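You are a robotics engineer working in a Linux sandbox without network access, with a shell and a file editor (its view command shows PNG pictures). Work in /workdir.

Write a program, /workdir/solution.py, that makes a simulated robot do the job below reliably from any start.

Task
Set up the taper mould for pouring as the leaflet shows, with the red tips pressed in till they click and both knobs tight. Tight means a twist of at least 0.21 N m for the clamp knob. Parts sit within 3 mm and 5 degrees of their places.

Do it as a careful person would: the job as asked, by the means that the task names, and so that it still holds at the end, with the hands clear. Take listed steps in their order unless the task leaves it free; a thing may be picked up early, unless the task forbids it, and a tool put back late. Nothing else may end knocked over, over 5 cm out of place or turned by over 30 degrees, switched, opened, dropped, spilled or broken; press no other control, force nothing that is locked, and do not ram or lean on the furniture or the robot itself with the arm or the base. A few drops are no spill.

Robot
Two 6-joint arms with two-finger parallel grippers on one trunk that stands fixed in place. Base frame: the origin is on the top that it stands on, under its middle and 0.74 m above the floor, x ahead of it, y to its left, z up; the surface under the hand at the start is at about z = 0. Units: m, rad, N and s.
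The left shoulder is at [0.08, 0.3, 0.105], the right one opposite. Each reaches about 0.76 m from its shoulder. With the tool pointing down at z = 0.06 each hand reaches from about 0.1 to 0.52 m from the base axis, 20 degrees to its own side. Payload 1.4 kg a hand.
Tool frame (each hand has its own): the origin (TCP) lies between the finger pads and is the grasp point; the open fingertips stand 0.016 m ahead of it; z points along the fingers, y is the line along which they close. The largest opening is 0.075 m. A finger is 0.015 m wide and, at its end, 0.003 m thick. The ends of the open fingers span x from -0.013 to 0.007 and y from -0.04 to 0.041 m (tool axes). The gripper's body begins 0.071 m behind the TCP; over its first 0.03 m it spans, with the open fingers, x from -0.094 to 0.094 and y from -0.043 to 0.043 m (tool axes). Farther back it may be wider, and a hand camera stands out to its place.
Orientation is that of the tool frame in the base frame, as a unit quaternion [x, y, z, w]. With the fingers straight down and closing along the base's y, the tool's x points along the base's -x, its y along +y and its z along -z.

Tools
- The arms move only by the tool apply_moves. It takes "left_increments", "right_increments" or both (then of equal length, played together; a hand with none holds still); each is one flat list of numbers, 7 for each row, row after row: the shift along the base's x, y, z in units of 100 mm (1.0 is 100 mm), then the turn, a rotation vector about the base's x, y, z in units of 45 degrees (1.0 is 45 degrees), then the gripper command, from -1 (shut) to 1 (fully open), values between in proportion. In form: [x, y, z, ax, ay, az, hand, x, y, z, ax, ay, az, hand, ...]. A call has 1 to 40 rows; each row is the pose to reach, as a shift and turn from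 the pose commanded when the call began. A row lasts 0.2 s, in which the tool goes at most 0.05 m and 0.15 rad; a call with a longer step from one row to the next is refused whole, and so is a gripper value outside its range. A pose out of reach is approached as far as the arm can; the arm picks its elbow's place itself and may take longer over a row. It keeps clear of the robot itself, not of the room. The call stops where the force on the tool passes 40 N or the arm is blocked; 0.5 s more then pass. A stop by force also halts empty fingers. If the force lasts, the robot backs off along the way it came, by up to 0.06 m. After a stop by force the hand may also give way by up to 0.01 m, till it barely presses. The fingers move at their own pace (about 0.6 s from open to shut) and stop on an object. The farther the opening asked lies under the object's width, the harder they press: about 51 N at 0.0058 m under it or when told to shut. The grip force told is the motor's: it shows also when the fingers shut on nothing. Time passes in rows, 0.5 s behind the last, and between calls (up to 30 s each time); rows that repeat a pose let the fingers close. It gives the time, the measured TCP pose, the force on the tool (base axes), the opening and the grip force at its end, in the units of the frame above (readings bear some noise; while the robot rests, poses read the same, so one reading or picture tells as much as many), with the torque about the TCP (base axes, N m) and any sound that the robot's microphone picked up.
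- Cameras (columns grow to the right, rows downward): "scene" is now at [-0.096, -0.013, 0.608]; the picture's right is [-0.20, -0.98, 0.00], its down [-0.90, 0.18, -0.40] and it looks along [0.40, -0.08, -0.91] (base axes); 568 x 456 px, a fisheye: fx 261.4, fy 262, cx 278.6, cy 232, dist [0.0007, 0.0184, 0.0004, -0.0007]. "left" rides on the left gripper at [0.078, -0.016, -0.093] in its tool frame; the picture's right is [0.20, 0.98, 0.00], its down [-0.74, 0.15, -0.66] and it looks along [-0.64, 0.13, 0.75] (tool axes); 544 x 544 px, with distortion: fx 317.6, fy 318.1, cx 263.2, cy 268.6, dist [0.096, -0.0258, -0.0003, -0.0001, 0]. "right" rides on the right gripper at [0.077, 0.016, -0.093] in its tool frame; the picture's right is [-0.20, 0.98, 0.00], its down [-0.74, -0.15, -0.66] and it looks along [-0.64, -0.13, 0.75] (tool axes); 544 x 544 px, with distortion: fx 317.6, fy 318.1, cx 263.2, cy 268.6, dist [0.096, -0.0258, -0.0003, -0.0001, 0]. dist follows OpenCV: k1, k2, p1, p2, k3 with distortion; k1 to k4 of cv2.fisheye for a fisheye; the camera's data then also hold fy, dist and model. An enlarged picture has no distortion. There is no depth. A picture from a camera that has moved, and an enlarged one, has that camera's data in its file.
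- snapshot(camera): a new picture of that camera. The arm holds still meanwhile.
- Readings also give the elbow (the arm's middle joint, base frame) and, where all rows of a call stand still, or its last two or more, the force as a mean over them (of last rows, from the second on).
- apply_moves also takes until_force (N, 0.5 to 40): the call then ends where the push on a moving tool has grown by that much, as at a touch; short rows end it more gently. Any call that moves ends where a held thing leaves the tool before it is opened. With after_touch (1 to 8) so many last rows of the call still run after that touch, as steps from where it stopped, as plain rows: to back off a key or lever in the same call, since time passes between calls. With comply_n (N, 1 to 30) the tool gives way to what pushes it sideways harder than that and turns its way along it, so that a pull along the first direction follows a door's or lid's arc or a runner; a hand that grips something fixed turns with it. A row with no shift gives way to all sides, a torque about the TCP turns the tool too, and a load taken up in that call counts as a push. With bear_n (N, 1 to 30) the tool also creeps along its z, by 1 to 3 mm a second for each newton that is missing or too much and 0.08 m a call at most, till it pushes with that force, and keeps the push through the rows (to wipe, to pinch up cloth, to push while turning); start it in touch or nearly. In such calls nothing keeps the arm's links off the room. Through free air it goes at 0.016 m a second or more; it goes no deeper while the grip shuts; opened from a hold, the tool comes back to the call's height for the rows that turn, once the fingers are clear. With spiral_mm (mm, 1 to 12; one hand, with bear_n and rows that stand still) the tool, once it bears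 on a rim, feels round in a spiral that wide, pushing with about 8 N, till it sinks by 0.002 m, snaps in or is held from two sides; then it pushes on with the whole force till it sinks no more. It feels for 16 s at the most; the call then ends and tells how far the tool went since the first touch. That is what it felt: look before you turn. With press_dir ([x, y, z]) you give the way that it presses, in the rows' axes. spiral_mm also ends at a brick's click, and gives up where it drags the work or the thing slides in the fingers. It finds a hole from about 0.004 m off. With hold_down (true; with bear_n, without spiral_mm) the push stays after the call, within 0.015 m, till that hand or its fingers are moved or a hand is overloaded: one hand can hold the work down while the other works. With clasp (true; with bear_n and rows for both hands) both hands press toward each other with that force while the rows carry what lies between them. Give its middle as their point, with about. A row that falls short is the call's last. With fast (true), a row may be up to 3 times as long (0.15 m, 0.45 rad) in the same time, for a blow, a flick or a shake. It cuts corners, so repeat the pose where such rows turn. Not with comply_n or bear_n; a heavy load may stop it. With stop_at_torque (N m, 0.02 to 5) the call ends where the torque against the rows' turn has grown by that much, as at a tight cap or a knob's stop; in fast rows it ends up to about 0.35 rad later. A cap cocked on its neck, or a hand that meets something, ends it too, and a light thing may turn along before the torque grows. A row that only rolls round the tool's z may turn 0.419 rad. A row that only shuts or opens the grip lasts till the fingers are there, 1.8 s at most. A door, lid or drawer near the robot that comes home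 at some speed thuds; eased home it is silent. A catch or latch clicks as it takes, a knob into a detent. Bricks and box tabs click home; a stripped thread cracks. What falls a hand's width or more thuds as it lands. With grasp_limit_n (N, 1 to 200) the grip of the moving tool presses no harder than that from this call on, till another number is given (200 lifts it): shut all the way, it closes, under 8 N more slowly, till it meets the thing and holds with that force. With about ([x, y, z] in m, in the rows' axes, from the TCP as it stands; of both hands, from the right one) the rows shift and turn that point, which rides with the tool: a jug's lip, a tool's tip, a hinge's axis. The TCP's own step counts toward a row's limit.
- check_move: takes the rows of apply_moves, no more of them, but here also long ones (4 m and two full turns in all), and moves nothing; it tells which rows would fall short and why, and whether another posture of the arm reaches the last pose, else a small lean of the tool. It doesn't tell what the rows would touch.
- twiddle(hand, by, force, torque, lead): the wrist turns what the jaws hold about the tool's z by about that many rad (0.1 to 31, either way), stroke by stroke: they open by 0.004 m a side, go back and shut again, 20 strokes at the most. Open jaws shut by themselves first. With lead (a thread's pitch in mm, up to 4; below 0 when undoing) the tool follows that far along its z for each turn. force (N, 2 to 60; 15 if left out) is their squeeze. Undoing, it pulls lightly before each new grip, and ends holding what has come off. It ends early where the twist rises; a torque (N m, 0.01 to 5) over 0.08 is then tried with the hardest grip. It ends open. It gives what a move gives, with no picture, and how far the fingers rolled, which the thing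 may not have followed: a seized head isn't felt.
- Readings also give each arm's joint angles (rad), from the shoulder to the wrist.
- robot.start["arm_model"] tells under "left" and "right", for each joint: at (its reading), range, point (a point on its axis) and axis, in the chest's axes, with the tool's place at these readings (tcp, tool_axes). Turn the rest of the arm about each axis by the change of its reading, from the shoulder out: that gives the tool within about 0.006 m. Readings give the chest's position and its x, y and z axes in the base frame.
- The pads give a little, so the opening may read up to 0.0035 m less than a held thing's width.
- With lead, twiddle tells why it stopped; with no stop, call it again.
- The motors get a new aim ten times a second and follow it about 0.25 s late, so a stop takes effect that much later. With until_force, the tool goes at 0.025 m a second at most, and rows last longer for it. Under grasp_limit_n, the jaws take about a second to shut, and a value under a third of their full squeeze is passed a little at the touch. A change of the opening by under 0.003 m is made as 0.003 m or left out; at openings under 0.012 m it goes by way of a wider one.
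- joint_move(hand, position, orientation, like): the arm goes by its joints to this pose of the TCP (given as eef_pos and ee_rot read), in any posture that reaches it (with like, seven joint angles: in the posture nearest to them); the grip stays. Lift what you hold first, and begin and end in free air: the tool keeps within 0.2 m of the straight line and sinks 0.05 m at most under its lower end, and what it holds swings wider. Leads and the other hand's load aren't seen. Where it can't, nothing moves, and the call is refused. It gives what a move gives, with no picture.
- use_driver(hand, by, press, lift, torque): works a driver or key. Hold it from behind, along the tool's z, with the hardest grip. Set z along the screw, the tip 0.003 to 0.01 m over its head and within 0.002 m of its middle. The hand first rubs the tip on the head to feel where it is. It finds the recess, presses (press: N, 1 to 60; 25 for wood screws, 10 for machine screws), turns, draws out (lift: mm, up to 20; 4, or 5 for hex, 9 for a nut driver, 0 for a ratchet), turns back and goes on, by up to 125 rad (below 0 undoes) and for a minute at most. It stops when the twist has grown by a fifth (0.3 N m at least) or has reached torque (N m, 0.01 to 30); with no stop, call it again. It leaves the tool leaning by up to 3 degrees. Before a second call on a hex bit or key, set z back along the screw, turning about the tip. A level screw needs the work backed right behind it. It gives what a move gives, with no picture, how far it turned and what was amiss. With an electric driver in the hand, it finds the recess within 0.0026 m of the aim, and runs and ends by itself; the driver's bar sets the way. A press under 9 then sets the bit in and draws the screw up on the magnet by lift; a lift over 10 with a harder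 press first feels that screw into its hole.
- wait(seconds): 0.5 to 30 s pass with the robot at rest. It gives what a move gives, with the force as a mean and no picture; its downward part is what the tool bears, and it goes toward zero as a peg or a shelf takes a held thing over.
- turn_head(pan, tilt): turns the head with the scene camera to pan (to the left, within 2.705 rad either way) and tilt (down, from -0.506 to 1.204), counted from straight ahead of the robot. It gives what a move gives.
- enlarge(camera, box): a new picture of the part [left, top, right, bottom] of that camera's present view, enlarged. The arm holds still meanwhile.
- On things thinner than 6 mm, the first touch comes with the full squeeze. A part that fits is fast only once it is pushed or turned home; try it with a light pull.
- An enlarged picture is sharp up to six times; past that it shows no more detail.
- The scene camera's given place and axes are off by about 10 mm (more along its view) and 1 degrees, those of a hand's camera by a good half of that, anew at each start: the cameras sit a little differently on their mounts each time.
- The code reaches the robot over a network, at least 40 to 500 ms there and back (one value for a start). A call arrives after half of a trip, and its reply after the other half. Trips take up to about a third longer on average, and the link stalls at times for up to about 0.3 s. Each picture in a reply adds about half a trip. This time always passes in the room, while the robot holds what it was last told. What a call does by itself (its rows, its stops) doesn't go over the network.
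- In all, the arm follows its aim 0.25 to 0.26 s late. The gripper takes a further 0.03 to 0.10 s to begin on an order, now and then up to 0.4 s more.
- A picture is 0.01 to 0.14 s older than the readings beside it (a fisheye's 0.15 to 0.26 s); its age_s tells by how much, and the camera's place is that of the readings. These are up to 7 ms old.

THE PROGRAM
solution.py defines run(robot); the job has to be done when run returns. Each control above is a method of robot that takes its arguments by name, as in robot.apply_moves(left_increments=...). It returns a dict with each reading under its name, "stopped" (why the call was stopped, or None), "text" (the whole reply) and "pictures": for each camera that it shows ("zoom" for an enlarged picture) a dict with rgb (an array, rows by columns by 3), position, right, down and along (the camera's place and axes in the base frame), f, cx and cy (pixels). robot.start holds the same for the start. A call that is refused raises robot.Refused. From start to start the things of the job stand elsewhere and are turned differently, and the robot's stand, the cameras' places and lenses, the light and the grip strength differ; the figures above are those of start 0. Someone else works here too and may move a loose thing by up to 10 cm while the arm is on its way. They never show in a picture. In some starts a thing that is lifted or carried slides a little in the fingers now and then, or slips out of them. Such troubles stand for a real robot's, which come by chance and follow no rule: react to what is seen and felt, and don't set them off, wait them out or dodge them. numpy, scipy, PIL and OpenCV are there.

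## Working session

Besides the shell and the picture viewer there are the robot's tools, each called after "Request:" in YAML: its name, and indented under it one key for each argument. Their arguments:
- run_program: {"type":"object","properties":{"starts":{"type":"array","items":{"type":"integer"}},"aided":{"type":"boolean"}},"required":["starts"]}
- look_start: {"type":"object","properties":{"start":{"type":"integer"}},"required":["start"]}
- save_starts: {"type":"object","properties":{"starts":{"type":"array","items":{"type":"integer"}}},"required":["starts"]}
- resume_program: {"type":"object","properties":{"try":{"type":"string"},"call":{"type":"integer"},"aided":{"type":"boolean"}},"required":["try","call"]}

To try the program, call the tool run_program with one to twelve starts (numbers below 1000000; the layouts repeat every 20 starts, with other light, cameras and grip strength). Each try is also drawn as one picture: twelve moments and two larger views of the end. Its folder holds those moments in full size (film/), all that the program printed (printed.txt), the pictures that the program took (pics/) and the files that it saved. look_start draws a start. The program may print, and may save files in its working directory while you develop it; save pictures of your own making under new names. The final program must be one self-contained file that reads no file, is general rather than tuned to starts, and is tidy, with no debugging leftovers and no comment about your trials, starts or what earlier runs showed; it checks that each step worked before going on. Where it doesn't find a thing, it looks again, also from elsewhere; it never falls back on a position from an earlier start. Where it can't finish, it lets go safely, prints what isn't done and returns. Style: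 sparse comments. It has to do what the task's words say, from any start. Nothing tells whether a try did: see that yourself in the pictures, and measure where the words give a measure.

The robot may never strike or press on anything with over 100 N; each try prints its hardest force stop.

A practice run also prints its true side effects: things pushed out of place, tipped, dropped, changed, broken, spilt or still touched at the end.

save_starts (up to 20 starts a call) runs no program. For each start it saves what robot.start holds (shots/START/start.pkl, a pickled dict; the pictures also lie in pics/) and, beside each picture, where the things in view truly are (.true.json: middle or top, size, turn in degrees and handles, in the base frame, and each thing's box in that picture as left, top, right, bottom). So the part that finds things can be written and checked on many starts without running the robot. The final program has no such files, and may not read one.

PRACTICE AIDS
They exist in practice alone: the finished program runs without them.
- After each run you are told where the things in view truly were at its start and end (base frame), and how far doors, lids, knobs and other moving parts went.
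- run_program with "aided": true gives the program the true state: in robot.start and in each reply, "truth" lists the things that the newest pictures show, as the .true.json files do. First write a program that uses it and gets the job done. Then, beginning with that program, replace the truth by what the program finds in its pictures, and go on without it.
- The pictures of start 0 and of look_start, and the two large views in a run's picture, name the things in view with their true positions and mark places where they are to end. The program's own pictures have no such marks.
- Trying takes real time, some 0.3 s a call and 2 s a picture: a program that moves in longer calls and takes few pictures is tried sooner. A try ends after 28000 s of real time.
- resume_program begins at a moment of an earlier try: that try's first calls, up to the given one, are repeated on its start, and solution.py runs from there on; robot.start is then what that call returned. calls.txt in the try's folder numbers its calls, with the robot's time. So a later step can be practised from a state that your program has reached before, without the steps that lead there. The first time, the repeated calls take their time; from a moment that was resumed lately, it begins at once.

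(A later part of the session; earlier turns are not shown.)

```bash
cd /workdir && cat src/4_arm* src/5_room*
```

```text
# ---------------------------------------------------------------- the arms

STIFFNESS = np.array([80, 80, 80, 10, 10, 10.0])
FRICTION = np.array([0.3, 0.45, 0.5, 0.33, 0.42, 0.4]) * DEG
FLEX = np.array([0, 0.06, 0.04, 0.4, 0.4, 0.2]) * DEG
PLAY = 0.06 * DEG
SLACK = 0.08 * DEG
PAD = np.array([-1, 0, 6]) * MM


class Trouble(Exception):
    """A step that did not work."""


def between(A, B, shift, turn=0.1):
    """Evenly spaced poses after A, up to B."""
    d, w = B[:3, 3] - A[:3, 3], rotvec(B[:3, :3] @ A[:3, :3].T)
    n = int(max(length(d) / shift, length(w) / turn)) + 1
    return [pose(A[:3, 3] + d * k / n, rot(w * k / n) @ A[:3, :3]) for k in range(1, n + 1)]


def raised(hand, q, height):
    """The posture with the tool that much higher, leaning outward as far as its reach demands."""
    T, _, axes = chain(hand, q)
    T = shifted(T, height * UP)
    for lean in np.arange(0, 1.5, 0.05):
        higher = ik(hand, turned(T, -lean * axes[1], T[:3, 3]), 0.04)
        if higher is not None:
            return higher
    return q


class Arm:
    """One arm. Postures are true joint angles; its orders allow for offsets, friction and load."""

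    def __init__(self, robot, belief, hand):
        self.robot, self.belief, self.hand = robot, belief, hand
        self.errors = np.stack([np.zeros(6), FLEX, np.zeros(6)])
        self.slots = belief.add(self, np.r_[1.1, 1.1, 1.1, 1.1, 1.3, 2, 0, 0.05, 0.08, 0.3, 0.4, 0.1, [0.08] * 6] * DEG)
        self.lag = np.stack([np.zeros(6), FRICTION], 1)
        self.lag_doubt = np.tile(np.diag([0.2 * DEG, 0.12 * DEG]) ** 2, (6, 1, 1))
        self.way, self.q, self.opening = np.zeros(6), None, WIDEST
        self.held, self.thrust, self.calibrated = None, 0.0, False
        self.read(robot.start)
        self.sent = self.tcp
        self.camera = Camera(belief, hand, robot.start["pictures"][hand], self)

    def read(self, reply):
        self.reply, self.gap = reply, reply[self.hand + "_finger_gap"]
        self.tcp = pose(reply[self.hand + "_eef_pos"], Rotation.from_quat(reply[self.hand + "_ee_rot"]).as_matrix())
        q = np.array(reply[self.hand + "_joint angles"])[[0, 1, 3, 4, 5, 6]]
        finer = ik(self.hand, self.tcp)
        if finer is not None and np.abs(finer - q).max() < DEG:
            q = (q + 2 * finer) / 3
        keep = 1.0 if self.q is None else math.exp(-np.abs(q - self.q).max() / 0.6)
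        self.errors[2] *= keep
        self.belief.fade(self.slots[12:], keep, np.eye(6) * ((1 - keep ** 2) * SLACK ** 2 + (0.03 * DEG) ** 2))
        self.q, self.weight = q, own_weight(self.hand, q) + self.burden(q)

    def nudge(self, dx):
        self.errors = self.errors + dx.reshape(3, 6)

    def error(self, weight):
        return self.errors[0] + self.errors[1] * weight + self.errors[2] - PLAY * self.way

    def posture(self):
        return self.q + self.error(self.weight)

    def world(self):
        return fk(self.hand, self.posture())

    def motion(self):
        _, points, axes = chain(self.hand, self.posture())
        twists, J = np.c_[np.cross(points, axes), axes].T, np.zeros((6, len(self.belief.P)))
        J[:, self.slots] = np.hstack([twists, twists * self.weight, twists])
        return J

    def balls(self):
        return arm_balls(self.hand, self.posture(), self.gap)

    def burden(self, q):
        """Joint torques from the held part's weight and from what it is pressed on."""
        weight, point = (self.held.kind.weight, self.held.T[:3, 3]) if self.held else (0, PAD)
        return torques(self.hand, q, (self.thrust - weight) * UP, point)

    def holds(self):
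        return self.held is not None and self.gap > self.held.kind.width - 8 * MM

    def play(self, A):
        """Doubt about the held part, given in the tool's axes at the pads."""
        return adjoint(inv(self.held.T) @ pose(PAD)) @ A

    def twist(self):
        return self.reply[self.hand + "_moment"][2]

    def send(self, poses, **options):
        """Plays the poses as rows; tells whether they all ran."""
        poses = [T for A, B in zip([self.sent] + poses, poses) for T in between(A, B, 0.049, 0.147)]
        for k in range(0, len(poses), 40):
            rows = [np.r_[10 * (T[:3, 3] - self.sent[:3, 3]), rotvec(T[:3, :3] @ self.sent[:3, :3].T) * 4 / math.pi,
                          2 * self.opening / WIDEST - 1] for T in poses[k:k + 40]]
            self.read(self.robot.apply_moves(**{self.hand + "_increments": np.ravel(rows).tolist()}, **options))
            self.sent = poses[k:k + 40][-1]
            if self.reply["stopped"]:
                note("STOPPED", self.hand, self.reply["stopped"])  # dev
                self.sent, self.way = self.tcp, np.zeros(6)
                return False
        return True

    def follow(self, postures, thrust=None, **options):
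        """Goes through the postures, a row for each. In contact it presses down with thrust; else it learns its lag."""
        orders, before, last = [], self.q, self.posture()
        for q in postures:
            self.thrust += np.clip((thrust or 0) - self.thrust, -8, 8)
            self.way, burden = np.clip(self.way + (q - last) / (0.12 * DEG), -1, 1), self.burden(q)
            orders.append(q - self.error(own_weight(self.hand, q) + burden) - burden / STIFFNESS + self.lag[:, 0]
                          + self.way * self.lag[:, 1])
            last = q
        if not self.send(list(fk(self.hand, np.array(orders))), **options):
            return False
        if thrust is None:
            self.learn_lag(orders[-1] - self.q + burden / STIFFNESS, np.abs(self.q - before))
        return True

    def learn_lag(self, lag, moved):
        far = min(moved.max() / 0.5, 1)
        self.lag[:, 0] *= 1 - 0.4 * far
        self.lag_doubt += np.diag([(0.03 + 0.12 * far) * DEG, 0.01 * DEG]) ** 2
        for j in np.flatnonzero((moved > 0.2 * DEG) & (np.abs(self.way) > 0.9)):
            h, P = np.array([1, self.way[j]]), self.lag_doubt[j]
            gain = P @ h / (h @ P @ h + (0.15 * DEG) ** 2)
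            self.lag[j] += gain * np.clip(lag[j] - h @ self.lag[j], -DEG, DEG)
            self.lag_doubt[j] -= np.outer(gain, h @ P)

    def reach(self, T):
        q = ik(self.hand, T)
        if q is None:
            raise Trouble("a pose is out of reach")
        return q

    def line(self, *goals, pace=0.012, thrust=None):
        """Straight moves of the tool through the poses."""
        poses = [T for A, B in zip((self.world(),) + goals, goals) for T in between(A, B, pace)]
        return self.follow([self.reach(T) for T in poses + poses[-1:] * (2 if thrust else 0)], thrust)

    def back_off(self, distance):
        """Draws the open hand straight back, as far as the arm can."""
        postures = (ik(self.hand, T, 0.01) for T in between(self.world(), backed(self.world(), distance), 0.006))
        self.follow([self.posture(), *itertools.takewhile(lambda q: q is not None, postures)])

    def open_to(self, opening):
        self.opening = min(opening, WIDEST)
        return self.send([self.sent])

    def grip(self, force):
        self.opening = 0.0
        return self.send([self.sent] * 2, grasp_limit_n=force)

    def relax(self):
        self.way = np.zeros(6)
        return self.follow([self.posture()] * (1 + int(self.thrust / 8)), 0)

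    def heard(self, *sounds):
        return any(sound in line for line in self.reply["text"].splitlines() if "heard" in line for sound in sounds)


# ---------------------------------------------------------------- the room: what is where, and ways through it

CLEAR = 0.025
FLOOR = linalg.block_diag(spread(0.12, 0.08), 1e-4) ** 2
NUDGED = spread(4, 2, 0.1, 0.1)


class Room:
    def __init__(self, robot):
        self.robot, self.rng, self.belief = robot, np.random.default_rng(0), Belief()
        self.arms = [Arm(robot, self.belief, hand) for hand in SIDE]
        self.scene = Camera(self.belief, "scene", robot.start["pictures"]["scene"])
        self.head = camera_pose(robot.start["pictures"]["scene"])
        self.stand, self.walls = robot_shape(), Shape()
        self.parts = {kind: [Body(self.belief, kind) for _ in range(kind.count)] for kind in KINDS}
        self.base = self.parts[BASE][0]
        for holder, (kind, pitch, lean) in HOLDERS.items():
            for k, body in enumerate(self.parts[kind]):
                body.put(flat((k - 2) * pitch, 0, kind.stand), spread(0.3, 0.1, 0.1, lean), self.parts[holder][0])

    def bodies(self):
        return [body for group in self.parts.values() for body in group if body.found()]

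    def family(self, body):
        return [body] + [kin for child in self.bodies() if child.parent is body for kin in self.family(child)]

    def other(self, arm):
        return self.arms[1 - self.arms.index(arm)]

    # -------- looking

    def turn_head(self, pan, tilt):
        self.robot.turn_head(pan=pan, tilt=tilt)
        head = camera_pose(self.robot.snapshot(camera="scene")["pictures"]["scene"])
        self.scene.T, self.head = head @ inv(self.head) @ self.scene.T, head
        self.scene.loosen(spread(3, 0.4))

    def look(self, camera, points, border=12):
        box = camera.box(np.reshape(points, (-1, 3)), border)
        return View(self.robot.enlarge(camera=camera.name, box=box)["pictures"]["zoom"], camera)

    def behind_arms(self, P, camera):
        eye, hidden = camera.world()[:3, 3], np.zeros(len(P), bool)
        rays, far = unit(P - eye), length(P - eye)
        for arm in self.arms:
            centres = arm.balls() - eye
            radii = RADII + (1 * MM if camera is arm.camera else 4 * MM if arm.calibrated else 12 * MM)
            centres, radii = (a[length(centres) > radii + 0.025] for a in (centres, radii))
            along = rays @ centres.T
            hidden |= (((centres ** 2).sum(1) - along ** 2 < radii ** 2) & (along > 0) & (along < far[:, None])).any(1)
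        return hidden

    def visible(self, view, body, x):
        """The edges of a body and what it carries that the view shows, were the body moved by x."""
        T, camera, family = body.world(), view.camera.world(), self.family(body)
        eye = at(inv(T @ step(x)), camera[:3, 3])
        places, edges = [inv(T) @ kin.world() for kin in family], []
        for kin, place in zip(family, places):
            own = kin.kind.shape.outline(at(inv(place), eye))
            own["point"] = at(place, own["point"])
            own["along"], own["inward"] = own["along"] @ place[:3, :3].T, own["inward"] @ place[:3, :3].T
            for other, its in zip(family, places):
                if other is not kin:
                    own = own[other.kind.shape.distance(at(inv(its), own["point"])) > 1.5 * MM]
            edges.append(own)
        edges = np.concatenate(edges)
        for kin, place in zip(family, places):
            edges = edges[~kin.kind.shape.hides(at(inv(place), edges["point"]), at(inv(place), eye), -0.6 * MM)]
        whole, P = len(edges), at(T @ step(x), edges["point"])
        seen = view.inside(view.pixel(at(inv(camera), P))) & ~self.behind_arms(P, view.camera)
        for other in self.bodies():
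            if other not in family:
                back = inv(other.world())
                seen[seen] = ~other.kind.shape.hides(at(back, P[seen]), at(back, camera[:3, 3]), 0.5 * MM)
        return edges[seen], seen.sum() / max(whole, 1)

    def see(self, view, body, least=0.45, moved=np.zeros((6, 6))):
        """Fits a body to a view and takes that in. False where it isn't there, None where it is hidden.

        The body may have moved by about that much since it was last seen.
        """
        camera, lens = view.camera, np.eye(len(self.belief.P))[view.camera.slots[6]]
        M, H = inv(camera.world()) @ body.world(), np.vstack([body.against(camera), lens])
        loose = linalg.block_diag(moved @ moved.T, 0)
        C = H @ self.belief.P @ H.T + FLOOR + loose
        edges, shown = self.visible(view, body, np.zeros(6))
        if len(edges) < 14 or shown < 0.12:
            return None
        fits = [view.track(M, x, C, edges, (5, 3, 2)) for x in view.guesses(M, C, edges, self.rng)]
        x = max(fits, key=lambda fit: fit[1] - 0.004 * fit[0] @ np.linalg.solve(C, fit[0]))[0]
        edges, shown = self.visible(view, body, x)
        if len(edges) < 14 or shown < 0.12:
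            return None
        x, share, A, z = view.track(M, x, C, edges, (3, 2, 2))
        R = np.eye(7) + A @ FLOOR @ A.T
        surprise = self.belief.surprise(A @ H, z, R + A @ loose @ A.T)
        trace(view, body, M, x, edges, shown, share, surprise, A, z)  # dev
        if share < least or surprise > 45:
            return False
        fitted, zoom = M @ step(x), camera.lens + x[6]

        def measure():
            off = np.r_[unstep(inv(fitted) @ inv(camera.world()) @ body.world()), camera.lens - zoom]
            return A @ np.vstack([body.against(camera), lens]), z - A @ (x + off)

        body.loosen(moved)
        self.belief.update(measure, R)
        return True

    def check(self, camera, body, moved=None, view=None):
        """Looks at a body; where it doesn't fit, allows for it to have moved."""
        view = view or self.look(camera, [kin.corners() for kin in self.family(body)])
        seen = self.see(view, body)
        return self.see(view, body, 0.55, moved) if seen is False and moved is not None else seen

    def calibrate(self, arm):
        """Looks at the base from several sides, which shows the errors of the arm and its camera."""
        base, arm.opening = self.base, WIDEST
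        self.park(self.other(arm))
        height = max(kin.middle()[2] for kin in self.family(base)) - 0.03
        postures = np.vstack([self.viewpoints(arm, at(base.world(), (x, 0, height)), (0.22, 0.28)) for x in (-0.08, 0, 0.08)])
        if not len(postures):
            raise Trouble("the base can't be looked at")
        uv = np.array([arm.camera.pixel(base.corners(), fk(arm.hand, q) @ arm.camera.T) for q in postures])
        framed = -np.maximum(np.abs(uv - arm.camera.c) / arm.camera.c - 0.9, 0).sum((1, 2))
        score, fits = framed - 0.3 * length(postures - arm.posture()), 0
        novelty = np.full(len(postures), np.inf)
        for _ in range(9):
            q = postures[score.argmax()]
            self.travel(arm, q)
            if self.check(self.scene, base, spread(1, 0.5, 0.1, 0.1)) is False:
                raise Trouble("the base has moved")
            seen = self.see(self.look(arm.camera, base.corners()), base)
            fits, novelty = fits + bool(seen), np.minimum(novelty, length(postures - q))
            score = novelty + 0.15 * framed
            if fits == 6:
                break
        if fits < 4:
            raise Trouble("the base is not seen")
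        arm.calibrated = True
        note("calibrated", arm.hand, arm.errors[0] / DEG, arm.camera.T[:3, 3] / MM)  # dev
        state(self, [base])  # dev

    # -------- moving

    def clearance(self, arm, postures, gap, gripped=None):
        """For each posture and each ball of arm and load, how far it keeps from everything beyond its margin."""
        P, size = arm_balls(arm.hand, postures, gap), RADII + MARGINS + (0 if arm.calibrated else 12 * MM)
        hand, links = slice(0, len(RADII) - len(LINKS)), np.arange(len(RADII) - len(LINKS), len(RADII))
        if arm.held and not gripped:
            T = fk(arm.hand, postures) @ arm.held.T
            P = np.concatenate([P, arm.held.kind.skin @ T[:, :3, :3].transpose(0, 2, 1) + T[:, None, :3, 3]], 1)
            size = np.r_[size, np.zeros(len(arm.held.kind.skin))]
        d = P[..., 2].copy()
        solids = [(pose(), self.stand, links[:3]), (pose(), self.walls, [])]
        solids += [(b.world(), b.kind.shape, FINGERS if b is gripped else []) for b in self.bodies() if b is not arm.held]
        for T, shape, exempt in solids:
            if shape.solids:
                low, high = shape.bounds()
                near = length(P - at(T, (low + high) / 2)) < length(high - low) / 2 + size + CLEAR
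                near[:, exempt] = False
                d[near] = np.minimum(d[near], shape.distance(at(inv(T), P[near])))
        other = self.other(arm).balls()
        for k in [] if gripped else [*range(0, 9, 2), *range(len(HAND), len(RADII))]:
            if length(P[:, 0] - other[k]).min() < 0.35:
                d = np.minimum(d, length(P - other[k]) - RADII[k])
        for k in links[:8]:
            d[:, hand] = np.minimum(d[:, hand], length(P[:, hand] - P[:, k, None]) - RADII[k])
        return d - size

    def rate(self, arm, routes):
        """For each route of postures: its cost, closely spaced postures, and the rows needed up to each."""
        paths = []
        for route in routes:
            route = np.array(route)
            sweep = length(np.diff(arm_balls(arm.hand, route, 0.0), axis=0)).max(1)
            marks = np.r_[0, np.cumsum(sweep + 0.05 * length(np.diff(route, axis=0)) + 1e-6)]
            s = np.linspace(0, 1, 8 + int(marks[-1] / 0.022))
            s = marks[-1] * (s - 0.1 * np.sin(2 * math.pi * s))
            paths.append(np.stack([np.interp(s, marks, angles) for angles in route.T], 1))
        room = self.clearance(arm, np.concatenate(paths), max(arm.gap, arm.opening)).min(1)
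        rated = []
        for path, c in zip(paths, np.split(room, np.cumsum([len(p) for p in paths]))):
            T = fk(arm.hand, path)
            shift = length(np.diff(T[:, :3, 3], axis=0))
            turn = length(np.diff(T[:, :3, :3], axis=0).reshape(-1, 9)) / math.sqrt(2)
            sweep, tight = np.maximum(shift, 0.15 * turn), np.minimum(c[1:], c[:-1])
            rows = np.max([shift / 0.043, turn / 0.128, sweep / (0.008 + 1.4 * np.maximum(tight, 0))], 0)
            hit = max(min(c[0], c[-1], 2 * MM) - c.min(), 0)
            cost = rows.sum() + 300 * sweep @ (1 - ramp(tight, 0, CLEAR)) ** 2 + 2e4 * hit
            rated.append((cost, hit, path, np.r_[0, np.cumsum(rows)]))
        return rated

    def travel(self, arm, goal):
        """Moves to a posture round whatever is in the way, the slower the closer it comes."""
        start = arm.posture()
        ups = [[raised(arm.hand, q, h) if h else q for h in (0, 0.035, 0.08, 0.16)] for q in (start, goal)]
        routes = [[start, a, (a + b) / 2, b, goal] for a in ups[0] for b in ups[1]]
        best = None
        for attempt in range(10):
            for route, rating in zip(routes, self.rate(arm, routes)):
                if best is None or rating[0] < best[0][0]:
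                    best = rating, route
            (cost, hit, path, rows), route = best
            if hit == 0 and (cost < rows[-1] + 14 or attempt > 2):
                break
            noise = self.rng.normal(size=(20, 3, 6)) * self.rng.choice([0.05, 0.15, 0.4], (20, 1, 1))
            noise[:, 1, 1] -= np.abs(noise[:, 1, 0])
            routes = [[start, *np.clip(route[1:4] + n * [[0.4], [1], [0.4]], LOW + 0.05, HIGH - 0.05), goal] for n in noise]
        note("travel", arm.hand, "tries", attempt, "cost %.0f rows %.0f hit %.1f" % (cost, rows[-1], hit / MM))  # dev
        if hit > 2 * MM:
            raise Trouble("there is no free way")
        ticks = np.linspace(0, rows[-1], int(rows[-1]) + 2)
        ticks = np.r_[ticks[1:-1], ticks[-1] - 0.3 * ticks[1], ticks[-1]]
        if not arm.follow(np.stack([np.interp(ticks, rows, angles) for angles in path.T], 1)):
            raise Trouble("the arm was stopped")

    def park(self, arm, swing=0.0):
        goal = np.r_[swing, PARK[1:]]
        if np.abs(arm.posture() - goal).max() > 0.1:
            self.travel(arm, goal)

    def free_spots(self, body):
        """Poses on the bare table with room round them, the nearest to the robot's middle first."""
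        kind, spots = body.kind, []
        solids = [(b.world(), b.kind.shape) for b in self.bodies() if b is not body] + [(pose(), self.stand), (pose(), self.walls)]
        for x, y, yaw in itertools.product(np.arange(0.12, 0.46, 0.04), np.arange(-0.32, 0.33, 0.04),
                                           np.arange(0, 3.1, math.pi / 6) if kind.long else [0]):
            P = at(flat(x, y, 0, yaw), kind.skin)
            if P[:, 0].min() > 0.04 and all(shape.distance(at(inv(T), P)).min() > 0.022 for T, shape in solids):
                spots.append(flat(x, y, 0, yaw))
        return sorted(spots, key=lambda T: length(T[:2, 3] - [0.25, 0]))

    def viewpoints(self, arm, target, distances):
        """Postures in free air from which the hand's camera looks at a point."""
        postures = []
        for heading, lean, far in itertools.product(np.arange(24) * math.pi / 12, (-0.55, -0.3, 0, 0.25, 0.5), distances):
            camera = aim((0, 0, 0), heading, lean) @ arm.camera.T
            q = ik(arm.hand, backed(pose(target, camera[:3, :3]), far) @ inv(arm.camera.T), 0.12)
            postures += [] if q is None else [q]
        postures = np.reshape(postures, (-1, 6))
        return postures[self.clearance(arm, postures, WIDEST).min(1) > 0.015] if len(postures) else postures
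```

```bash
cd /workdir && cat src/6_find*
```

```text
# ---------------------------------------------------------------- finding things on the table

CELL = 0.003
GRID = np.stack(np.meshgrid(np.arange(-0.15, 0.84, CELL), np.arange(-0.9, 1.05, CELL), indexing="ij"), -1)
CELLS = np.pad(GRID.reshape(-1, 2), ((0, 0), (0, 1)))


def colours(view):
    """How much each pixel looks like each of the colours in the job."""
    r, g, b = np.log(view.soft + 8).transpose(2, 0, 1)
    wood = ramp(r - b, 0.4, 0.55) * ramp(r - g, 0.1, 0.18) * ramp(r - g, 0.62, 0.52) * ramp(g - b, 1.1, 0.95)
    light = g - (np.percentile(g[wood > 0.5], 60) if wood.mean() > 0.03 else np.median(g))
    grey = ramp(r - b, 0.6, 0.4)
    return {"wood": wood * ramp(light, -0.9, -0.6),
            "red": ramp(r - g, 0.75, 1.1),
            "teal": ramp(g - r, 0.0, 0.15) * ramp(b - r, -0.1, 0.05) * ramp(light, 0.3, 0.0),
            "gold": np.maximum(ramp(g - b, 0.9, 1.25) * ramp(r - g, 0.65, 0.5), ramp(g - b, 0.35, 0.5) * ramp(r - g, 0.12, 0.06)),
            "brown": ramp(r - g, 0.25, 0.42) * ramp(r - g, 1.0, 0.8) * ramp(light, -0.35, -0.7),
            "black": grey * ramp(light, -0.25, -0.55),
            "pale": grey * ramp(light, -0.6, -0.2),
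            "white": grey * ramp(light, 0.1, 0.4)}


# The patch by which a kind is spotted: colour, height over its foot, half length and half width (mm).
PATCHES = {BASE: ("teal", 10, 170, 40), TIP: ("red", 14, 14, 14), BRACE: ("brown", 7, 165, 22),
           TUBE: ("black", 100, 8, 8), TROUGH: ("pale", 14, 165, 26), KNOB: ("black", 19, 15, 15),
           BRIDGE: ("gold", 10, 114, 8), PIN: ("white", 146, 7, 7)}


class Survey:
    """Views of the table, laid out as maps from above."""

    def __init__(self, room, views):
        self.room, self.views = room, []
        for view in views:
            T, coarse = view.camera.world(), np.mgrid[0:view.size[1]:6, 0:view.size[0]:6][::-1].transpose(1, 2, 0)
            rays = np.c_[(coarse.reshape(-1, 2) - view.c) / view.f, np.ones(coarse.size // 2)]
            hidden = room.behind_arms(at(T, unit(rays)), view.camera).reshape(coarse.shape[:2])
            free = cv2.resize(1 - hidden.astype(np.float32), tuple(int(n) for n in view.size))
            self.views.append((view, inv(T), colours(view), free))

    def map(self, colour, height):
        total, weight = np.zeros(GRID.shape[:2], np.float32), 1e-3
        for view, back, maps, free in self.views:
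            uv = view.pixel(at(back, CELLS + height * UP).reshape(*GRID.shape[:2], 3))
            seen = view.inside(uv) * view.sample(uv, free)
            total, weight = total + seen * view.sample(uv, cv2.blur(maps[colour], (3, 3))), weight + seen
        return total / weight

    def spots(self, kind, foot, offsets=(0.0,), count=4):
        """The likeliest places (x, y, yaw) of a part with its foot at that height, or of a row of them."""
        colour, height, long, wide = PATCHES[kind]
        image = self.map(colour, foot + height * MM)
        n = int((long + 30 + np.abs(offsets).max() / MM) * MM / CELL)
        x, y = np.mgrid[-n:n + 1, -n:n + 1] * CELL / MM
        scores, period = [], 2 * math.pi if abs(sum(offsets)) > MM else math.pi
        yaws = np.arange(0, period, 3 * DEG) if kind.long or np.any(offsets) else [0.0]
        for yaw in yaws:
            u, v = x * math.cos(yaw) + y * math.sin(yaw), y * math.cos(yaw) - x * math.sin(yaw)
            d = np.min([np.maximum(abs(u - o / MM) - long, abs(v) - wide) if kind.long else np.hypot(u - o / MM, v) - wide
                        for o in offsets], 0)
            inner, band = ramp(d, 2, -1), (d > 7) & (d < 19)
            scores.append(cv2.filter2D(image, -1, inner / inner.sum() - band / band.sum()))
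        best, which, found = np.max(scores, 0), np.argmax(scores, 0), []
        best[self.room.walls.distance(CELLS).reshape(best.shape) < 0.012] = 0
        for _ in range(count):
            cell = np.unravel_index(best.argmax(), best.shape)
            if best[cell] > 0.2:
                found.append((*GRID[cell], yaws[which[cell]]))
                note("spot", kind.name, GRID[cell].round(3), round(yaws[which[cell]] / DEG), round(best[cell], 2)) if OPT.get("spots") else 0  # dev
            P = at(inv(flat(*GRID[cell], 0, yaws[which[cell]])), CELLS)[:, :2]
            best[(length(P / [0.03 + 0.7 * long * MM, 0.036]) < 1).reshape(best.shape)] = 0
        return found

    def add_walls(self):
        """The walls that bound the table, and the top beside it with what lies there."""
        wood = cv2.morphologyEx((self.map("wood", 0) > 0.5).astype(np.uint8), cv2.MORPH_OPEN, np.ones((9, 9))) > 0
        wood &= GRID[..., 0] > 0.05
        if not wood.any():
            raise Trouble("the table is not seen")
        (_, right), (back, left) = np.percentile(GRID[wood], (0.1, 99.9), axis=0) / MM
        self.room.walls.box(back, 1500, -1500, 1500, 0, 1500).box(-500, 1500, max(left, 395), 1500, 0, 1500)
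        self.room.walls.box(170, back, -1500, right - 20, 0, 70).box(-500, back, -1500, right, -10, 0)
        note("walls", back, left, right)  # dev

    def add_leaflet(self):
        """Whatever large and pale stands on the table."""
        room, eye = self.room, self.room.scene.world()[:3, 3]
        pale = (self.map("pale", 0).ravel() > 0.5) & (room.walls.distance(CELLS) > 0.02) & (CELLS[:, 0] > 0.25)
        for body in room.bodies():
            back = inv(body.world())
            pale[pale] = ~body.kind.shape.hides(at(back, CELLS[pale]), at(back, eye), 5 * MM)
        pale = cv2.erode(pale.reshape(GRID.shape[:2]).astype(np.uint8), np.ones((3, 3)))
        count, labels, stats, _ = cv2.connectedComponentsWithStats(pale)
        for k in range(1, count):
            if stats[k, cv2.CC_STAT_AREA] > 0.015 / CELL ** 2:
                P = GRID[labels == k] / MM
                front = np.percentile(P[:, 0], 2)
                foot = P[P[:, 0] < front + 30, 1]
                for z in range(0, 300, 50):
                    room.walls.box(front - 6 + 0.15 * z, front + 200, foot.min() - 8, foot.max() + 8, z, z + 50)
                note("leaflet", front, foot.min(), foot.max())  # dev


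class Finder:
    def __init__(self, room):
        self.room = room

    def scan(self):
        square = np.array([(-1, -1, 0), (-1, 1, 0), (1, -1, 0), (1, 1, 0)]) * 0.21
        centres = itertools.product((0.1, 0.43), (-0.52, -0.16, 0.2, 0.6), (0,))
        return Survey(self.room, [self.room.look(self.room.scene, square + c, 0) for c in centres])

    def taken(self, body):
        """Whether it would lie inside something else."""
        middle = body.middle()[None]
        others = [other for other in self.room.bodies() if other not in self.room.family(body)]
        return self.room.stand.distance(middle)[0] < 0.012 or any(
            other.kind.shape.distance(at(inv(other.world()), middle))[0] < 4 * MM for other in others if other.kind is not REST)

    def try_spot(self, body, T, camera):
        """Looks closely at a spot, and keeps the body there if it fits."""
        room, kind, was = self.room, body.kind, (body.T, body.parent)
        body.put(T, spread(14, 2.5 if kind.long else 14 if kind.period else 0.1, 0.1, 0.1))
        if not self.taken(body):
            view = room.look(camera, [kin.corners() for kin in room.family(body)])
            if room.see(view, body, 0.4 if kind is BLOCK else 0.55) and not self.taken(body):
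                return True
        body.known, (body.T, body.parent) = False, was
        return False

    def places(self, survey, body):
        """Where a missing body may be, by the colour of its uppermost parts."""
        kind = body.kind
        load = [b for group in self.room.parts.values() for b in group if b.parent is body and b.known]
        tops = [b for b in load if b.kind.long]
        if kind in HOLDERS:
            spots = survey.spots(load[0].kind, load[0].kind.stand, [b.T[0, 3] for b in load]) if load else []
        elif tops:
            top = max(tops, key=lambda b: b.T[2, 3])
            spots = survey.spots(top.kind, kind.stand + top.T[2, 3])
        else:
            spots = survey.spots(kind, kind.stand, count=9 + kind.count)
        if kind is BASE:
            spots = [(x, y, yaw_of(body.T) + wrap(yaw - yaw_of(body.T), math.pi)) for x, y, yaw in spots]
        return [flat(x, y, kind.stand, yaw) for x, y, yaw in spots]

    def missing(self, kinds=(BASE, BLOCK, RACK) + ORDER):
        return [body for kind in kinds for body in self.room.parts[kind] if not body.known]

    def find(self, survey, camera):
        for kind in (BASE, BLOCK, RACK, TROUGH, BRACE, BRIDGE, TIP, KNOB, TUBE, PIN):
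            for body in self.missing([kind]):
                if body.T[:2, 3].any() or body.parent:
                    body.known = True
                    body.known = body.found() and not self.taken(body) and bool(self.room.check(camera, body, NUDGED))
            missing = self.missing([kind])
            for T in self.places(survey, missing[0]) if missing else []:
                if missing and self.try_spot(missing[0], T, camera):
                    missing.pop(0)
        brace, rest = self.room.parts[BRACE][0], self.room.parts[REST][0]
        if brace.known and not rest.known:
            rest.put(shifted(brace.T, -BRACE.stand * UP), spread(0, 0))

    def peer(self, target):
        """Searches round a point with the nearer hand's camera."""
        room = self.room
        arm = room.arms[int(target[1] < 0)]
        room.park(room.other(arm))
        if room.base.known and not arm.calibrated:
            room.calibrate(arm)
        postures = room.viewpoints(arm, target, (0.25, 0.32))
        if len(postures) and not arm.held:
            steep = (fk(arm.hand, postures) @ arm.camera.T)[:, 2, 2]
            room.travel(arm, postures[(steep + 0.1 * length(postures - arm.posture())).argmin()])
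            picture = room.robot.enlarge(camera=arm.hand, box=[0, 0, *map(int, arm.camera.size)])["pictures"]["zoom"]
            self.find(Survey(room, [View(picture, arm.camera)]), arm.camera)

    def search(self, kinds):
        """Looks for whatever is missing till those kinds are found: from above, then with the hands' cameras."""
        room = self.room
        for swing in (0.0, 0.7, -0.7):
            if not self.missing(kinds):
                return
            for arm in room.arms:
                room.park(arm, swing)
            survey = self.scan()
            first = not room.walls.solids
            if first:
                survey.add_walls()
            self.find(survey, room.scene)
            if first:
                survey.add_leaflet()
        for x, y in ((0.1, 0.47), (0.1, -0.47), (0.42, 0.1), (0.2, 0.1), (0.2, -0.1), (0.42, -0.1), (0.35, 0.4), (0.35, -0.4)):
            if self.missing(kinds):
                self.peer(np.array([x, y, 0]))

    def review(self):
        """Forgets what is no longer where it was."""
        room = self.room
        for body in room.bodies():
            if body.parent is None and room.check(room.scene, body, NUDGED) is False:
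                body.known = False
```

```bash
cd /workdir && sed -n 1,260p src/7_job*
```

```text
# ---------------------------------------------------------------- choosing grips

LEANS = np.array([-20, -10, 0, 10, 20, 30, 38, 46, 54, 63, 75]) * DEG
BACK, HOVER = 0.035, 0.009
ROOMY, SNUG = 0.016, 0.008
LOBE = KNOB.period


def grips(kind):
    """Tool poses in a part's frame, each with what speaks against it."""
    found = []
    for hold, lean in itertools.product(kind.holds, LEANS):
        T = aim(hold, math.pi / 8 if kind is KNOB else 0, lean)
        found.append((shifted(T, -T[:3, :3] @ PAD), lean ** 2 + 8 * kind.weight * abs(hold[0]) + 60 * abs(kind.holds[0][2] - hold[2])))
    return found


def rate_grips(room, arm, body, T, tools, lift, opening, pitch):
    """For each tool pose in the part's frame, the cost and angle of its best turn about the part's axis, in steps of pitch."""
    best, options, postures = [(math.inf, 0.0)] * len(tools), [], []
    for (k, G), turn in itertools.product(enumerate(tools), np.arange(0, 6.28, pitch)):
        tool = T @ flat(0, 0, 0, turn) @ G
        poses = [shifted(tool, lift * UP), tool, backed(tool, BACK)]
        strokes = [turned(tool, a * LOBE * UP, T[:3, 3]) for a in (-0.6, 0.6, -1.1, 1.1) if body.kind is KNOB and T[2, 3] > 0.1]
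        qs = list(itertools.takewhile(lambda q: q is not None, (ik(arm.hand, P, 0.05) for P in poses + strokes[:2])))
        if len(qs) == len(poses + strokes[:2]):
            options.append((k, turn, any(ik(arm.hand, P, 0.05) is None for P in strokes[2:])))
            postures.append(qs)
    if options:
        Q = np.array(postures)
        d = room.clearance(arm, Q.reshape(-1, 6), opening, body).reshape(*Q.shape[:2], -1).min(1)
        margin = np.minimum(Q - LOW, HIGH - Q).min(1)
        margin[:, 2] = np.minimum(margin[:, 2], (Q[..., 2].min(1) - CRANK) / 2.5)
        near = (1 - ramp(d, 0, 0.016)) ** 2
        cost = 2 * near.max(1) + 0.3 * near.sum(1) + 2 * ((1 - ramp(margin, 0.05, 0.5)) ** 2).sum(1)
        cost += 0.5 * (Q[:, 1, 4] - math.pi / 2) ** 2 + 0.1 * Q[:, 1, 5] ** 2
        cost += 3000 * np.maximum(-d.min(1), 0)
        for (k, turn, cramped), c in zip(options, np.where(d.min(1) > -2.5 * MM, cost, math.inf)):
            best[k] = min(best[k], (c + 2 * cramped, turn))
    return best


def rate_picks(room, arm, body, tools):
    return rate_grips(room, arm, body, body.world(), tools, body.kind.draw, body.kind.width + ROOMY, body.kind.period or 15 * DEG)


def rate_places(room, arm, body, goal, tools, ledge):
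    pitch = math.pi if body.kind.long else 10 * DEG
    return rate_grips(room, arm, body, goal, tools, ledge + HOVER + 5 * MM, body.kind.width + SNUG, pitch)


def plan(room, body, goal, ledge):
    """The cost, the arm and the grip that suit best both where the part is and where it goes."""
    kind, choices = body.kind, []
    tools, costs = zip(*grips(kind))
    for arm in room.arms:
        was, arm.calibrated = arm.calibrated, True
        picks, places = rate_picks(room, arm, body, tools), rate_places(room, arm, body, goal, tools, ledge)
        arm.calibrated = was
        choices += [(cost + pick[0] + 1.5 * place[0] + 0.5 * (not was), arm, flat(0, 0, 0, pick[1]) @ G)
                    for G, cost, pick, place in zip(tools, costs, picks, places)]
    return min(choices, key=lambda choice: choice[0])


# ---------------------------------------------------------------- putting a part in

CREEP = doubt(0.8, 0.3, 0.8, 0.3, 0.8, 0.3)
SLIDE = doubt(5, 1, 5, 1, 6, 1)
THREAD, SINK, TIGHT = 6.3 * MM, MM / (2 * math.pi), 0.4


class Way:
    """The straight way of the held part down to a seat on its guide, or on the table."""

    def __init__(self, arm, guide, seat, ledge, press):
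        self.arm, self.body, self.guide, self.seat, self.ledge, self.press = arm, arm.held, guide, seat, ledge, press
        yaw, period = yaw_of(inv(self.goal()) @ self.body.world()), self.body.kind.period
        self.seat = seat @ flat(0, 0, 0, yaw - wrap(yaw, period) if period else yaw)

    def goal(self):
        return self.guide.world() @ self.seat if self.guide else self.seat

    def tool(self, height, x=0.0, y=0.0, yaw=0.0):
        return self.goal() @ flat(x, y, height, yaw) @ inv(self.body.T)

    def miss(self):
        return inv(self.goal()) @ self.body.world()

    def height(self):
        return self.miss()[2, 3]

    def entered(self):
        depth = self.ledge - self.height()
        return depth > 2.5 * MM and length(at(self.miss(), depth * UP)[:2]) < 4 * MM

    def home(self, slack=2 * MM):
        return self.height() < slack and length(at(self.miss(), self.ledge * UP)[:2]) < 4 * MM

    def report(self, what):  # dev
        m, arm = unstep(self.miss()), self.arm  # dev
        note(what, (m[:3] / MM).round(1), (m[3:] / DEG).round(1), "F", arm.reply[arm.hand + "_ft_force"], "Mz", arm.twist(), "gap %.1f" % (arm.gap / MM), sounds(arm.reply), *true_of(self.body))  # dev

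    def hover(self):
        top = self.ledge + HOVER
        lifted = shifted(self.arm.world(), max(top - self.height(), 0) * UP)
        self.arm.line(lifted, self.tool(top + 4 * MM), self.tool(top), pace=0.003, thrust=0)

    def lower(self):
        """Goes down, pressing as hard as the part resists, till it is home or stuck. Tells whether it clicked."""
        arm, kind, force, stride, stalls = self.arm, self.body.kind, 0.0, HOVER + 2 * MM, 0
        for _ in range(30):
            before = self.height()
            goal = min(max(before - stride, -3 * MM), before - 3 * MM)
            ran = arm.line(self.tool(goal), pace=0.002 if before > self.ledge else 0.003, thrust=force)
            self.report("  lower %.0f" % force)  # dev
            gained, clicked = before - self.height(), kind is TIP and arm.heard("snap", "click")
            stalls += self.height() < 1.5 * MM and gained < MM and kind is not TIP
            force = max(force + max(0.7 * (self.height() - goal) / MM, 2.5 if gained < MM else -4), 0)
            stride = np.clip(1.5 * gained, 4 * MM, 0.016)
            if clicked or not ran or force > self.press or stalls > (kind is TUBE) or self.height() < -5 * MM or not arm.holds():
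                break
        arm.relax()
        return clicked

    def feel(self):
        """Feels round for the hole under a light push."""
        height, turns = self.height() - 2 * MM, np.linspace(0, 6 * math.pi, 34)
        self.arm.line(*[self.tool(height, r * math.cos(a), r * math.sin(a), self.body.kind.long * 5 * r * math.sin(1.6 * a))
                        for a, r in zip(turns, np.linspace(0.5, 2.5, 34) * MM)], self.tool(height), thrust=2.5)
        self.report("felt")  # dev


class Thread:
    """Screws a knob down its post, stroke by stroke, with the hand leaning as it holds it."""

    def __init__(self, room, way):
        self.room, self.way, self.arm, self.G = room, way, way.arm, inv(way.body.T)
        way.body.put(way.seat @ flat(0, 0, min(way.height(), 0)), spread(0.2, 3, 1, 0.3), way.guide)
        way.seat, self.arm.held = shifted(way.seat, -THREAD * UP), None

    def tool(self, yaw):
        return self.way.goal() @ flat(0, 0, max(self.way.height(), 0), yaw) @ self.G

    def yaw(self):
        return yaw_of(inv(self.way.goal()) @ self.arm.world() @ inv(self.G))

    def leeway(self, side):
        """How far the hand can swing round the post to one side."""
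        for yaw in side * np.arange(0, 1.6, 0.05):
            q = ik(self.arm.hand, self.tool(yaw + 0.1 * side), 0.02)
            if q is None or self.room.clearance(self.arm, q[None], KNOB.width + ROOMY, self.way.body).min() < -3 * MM:
                break
        return yaw

    def turn(self, start, end, pace, thrust=0, **options):
        yaws = np.linspace(start, end, 2 + int(abs(end - start) / pace))[1:]
        return self.arm.follow([self.arm.reach(self.tool(yaw)) for yaw in yaws], thrust, **options)

    def tighten(self, end):
        """Goes on in small steps till the twist is there or the stroke ends."""
        yaw = self.yaw()
        while yaw > end - 0.03:
            yaw -= (0.6 + 4 * np.clip(TIGHT - self.arm.twist(), 0, TIGHT)) * DEG
            self.arm.follow([self.arm.reach(self.tool(yaw))] * 2, 0)
            self.way.report("  tighten %.1f %.1f" % (yaw / DEG, self.yaw() / DEG))  # dev
            if self.arm.twist() >= TIGHT:
                return True
        return False

    def screw(self):
        room, arm, knob = self.room, self.arm, self.way.body
        low, high = self.leeway(-1), self.leeway(1)
        stroke = min(high - low, 2 * LOBE if high - low > 1.7 * LOBE else LOBE)
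        end = np.clip(-stroke / 2, low, high - stroke)
        note("strokes", low / DEG, high / DEG, stroke / DEG)  # dev
        for count in range(int(70 / max(stroke, 0.5))):
            pace = 0.135 if self.way.height() > 2.5 * MM else 0.07
            free = self.turn(end + stroke if count else 0, end, pace, 2.5 * (count % 16 < 4), stop_at_torque=0.2)
            self.way.report("stroke %d" % count)  # dev
            tight = not free and self.tighten(end)
            if arm.thrust or not free:
                arm.relax()
            arm.open_to(KNOB.width + 0.012)
            if tight:
                return self.turn(self.yaw(), 0, 0.135)
            knob.T = shifted(knob.T, -SINK * stroke * UP * (self.way.height() > 0))
            knob.loosen(spread(0.03, 2, 0.15, 0.05))
            self.turn(end, end + stroke, 0.135)
            if count % 4 == 0:
                room.check(arm.camera, self.way.guide)
                room.check(arm.camera, knob, spread(1, 12, 3, 2))
            arm.grip(30)
            if arm.gap < KNOB.width - 5 * MM:
                knob.known = False
                raise Trouble("the knob has come off its post")
        raise Trouble("the knob doesn't get tight")


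# ---------------------------------------------------------------- the job

class Job:
    def __init__(self, robot):
        self.robot, self.room = robot, Room(robot)
        self.finder, self.origin = Finder(self.room), None

    def begin(self):
        for arm in self.room.arms:
            arm.follow(np.linspace(arm.posture(), PARK, 19)[1:])
        self.room.turn_head(0.0, 1.1)
        self.finder.search((BASE, BLOCK, RACK) + ORDER)
        state(self.room)  # dev
        for arm in self.room.arms:
            if self.room.base.known and not arm.calibrated:
                self.attempt(self.room.calibrate, arm)

    def busy(self):
        return next((arm for arm in self.room.arms if arm.held), None)

    def pick(self, arm, body, G, draw):
        room, kind = self.room, body.kind
        room.park(room.other(arm))
        if not arm.calibrated:
            room.calibrate(arm)
        arm.opening = min(kind.width + ROOMY, WIDEST)
        room.travel(arm, arm.reach(backed(body.world() @ G, BACK)))
        view = room.look(arm.camera, [kin.corners() for kin in room.family(body.parent or body)])
        if body.parent and room.check(arm.camera, body.parent, NUDGED, view) is False and not room.check(room.scene, body.parent):
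            raise Trouble(f"the {body.parent.kind.name} is not where it was")
        if not room.check(arm.camera, body, spread(4, 2, 2, 1), view):
            body.known = False
            raise Trouble(f"the {kind.name} is not where it was")
        state(room, [body])  # dev
        tool = body.world() @ G
        arm.line(backed(tool, BACK * 0.7), tool, pace=0.006)
        room.check(arm.camera, body)
        if apart(body.world() @ G, arm.world())[0] > 1.5 * MM:
            note("again", unstep(inv(body.world() @ G) @ arm.world())[:3] / MM)  # dev
            tool = body.world() @ G
            arm.line(backed(tool, 0.012), tool, pace=0.004)
            room.check(arm.camera, body)
        note("at grip", unstep(inv(body.world() @ G) @ arm.world())[:3] / MM)  # dev
        arm.grip(kind.squeeze)
        note("shut", arm.gap / MM, arm.reply[arm.hand + "_grip_force"])  # dev
        if not kind.width - 5 * MM < arm.gap < kind.width + 4 * MM:
            raise Trouble(f"the {kind.name} is not gripped")
        self.origin = body.parent, body.T
        body.attach(arm)
        arm.held = body
        self.centre(arm)
        arm.line(shifted(arm.world(), draw * UP), pace=0.005, thrust=0)
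        room.check(arm.camera, body, arm.play(SLIDE))
        note("in hand", unstep(inv(G) @ inv(body.T))[:3] / MM, unstep(inv(G) @ inv(body.T))[3:] / DEG, "gap %.1f" % (arm.gap / MM), *true_of(body))  # dev

    def centre(self, arm):
        """Takes in that the jaws have centred and squared what they hold."""
        body = arm.held

        def residual(T):
```

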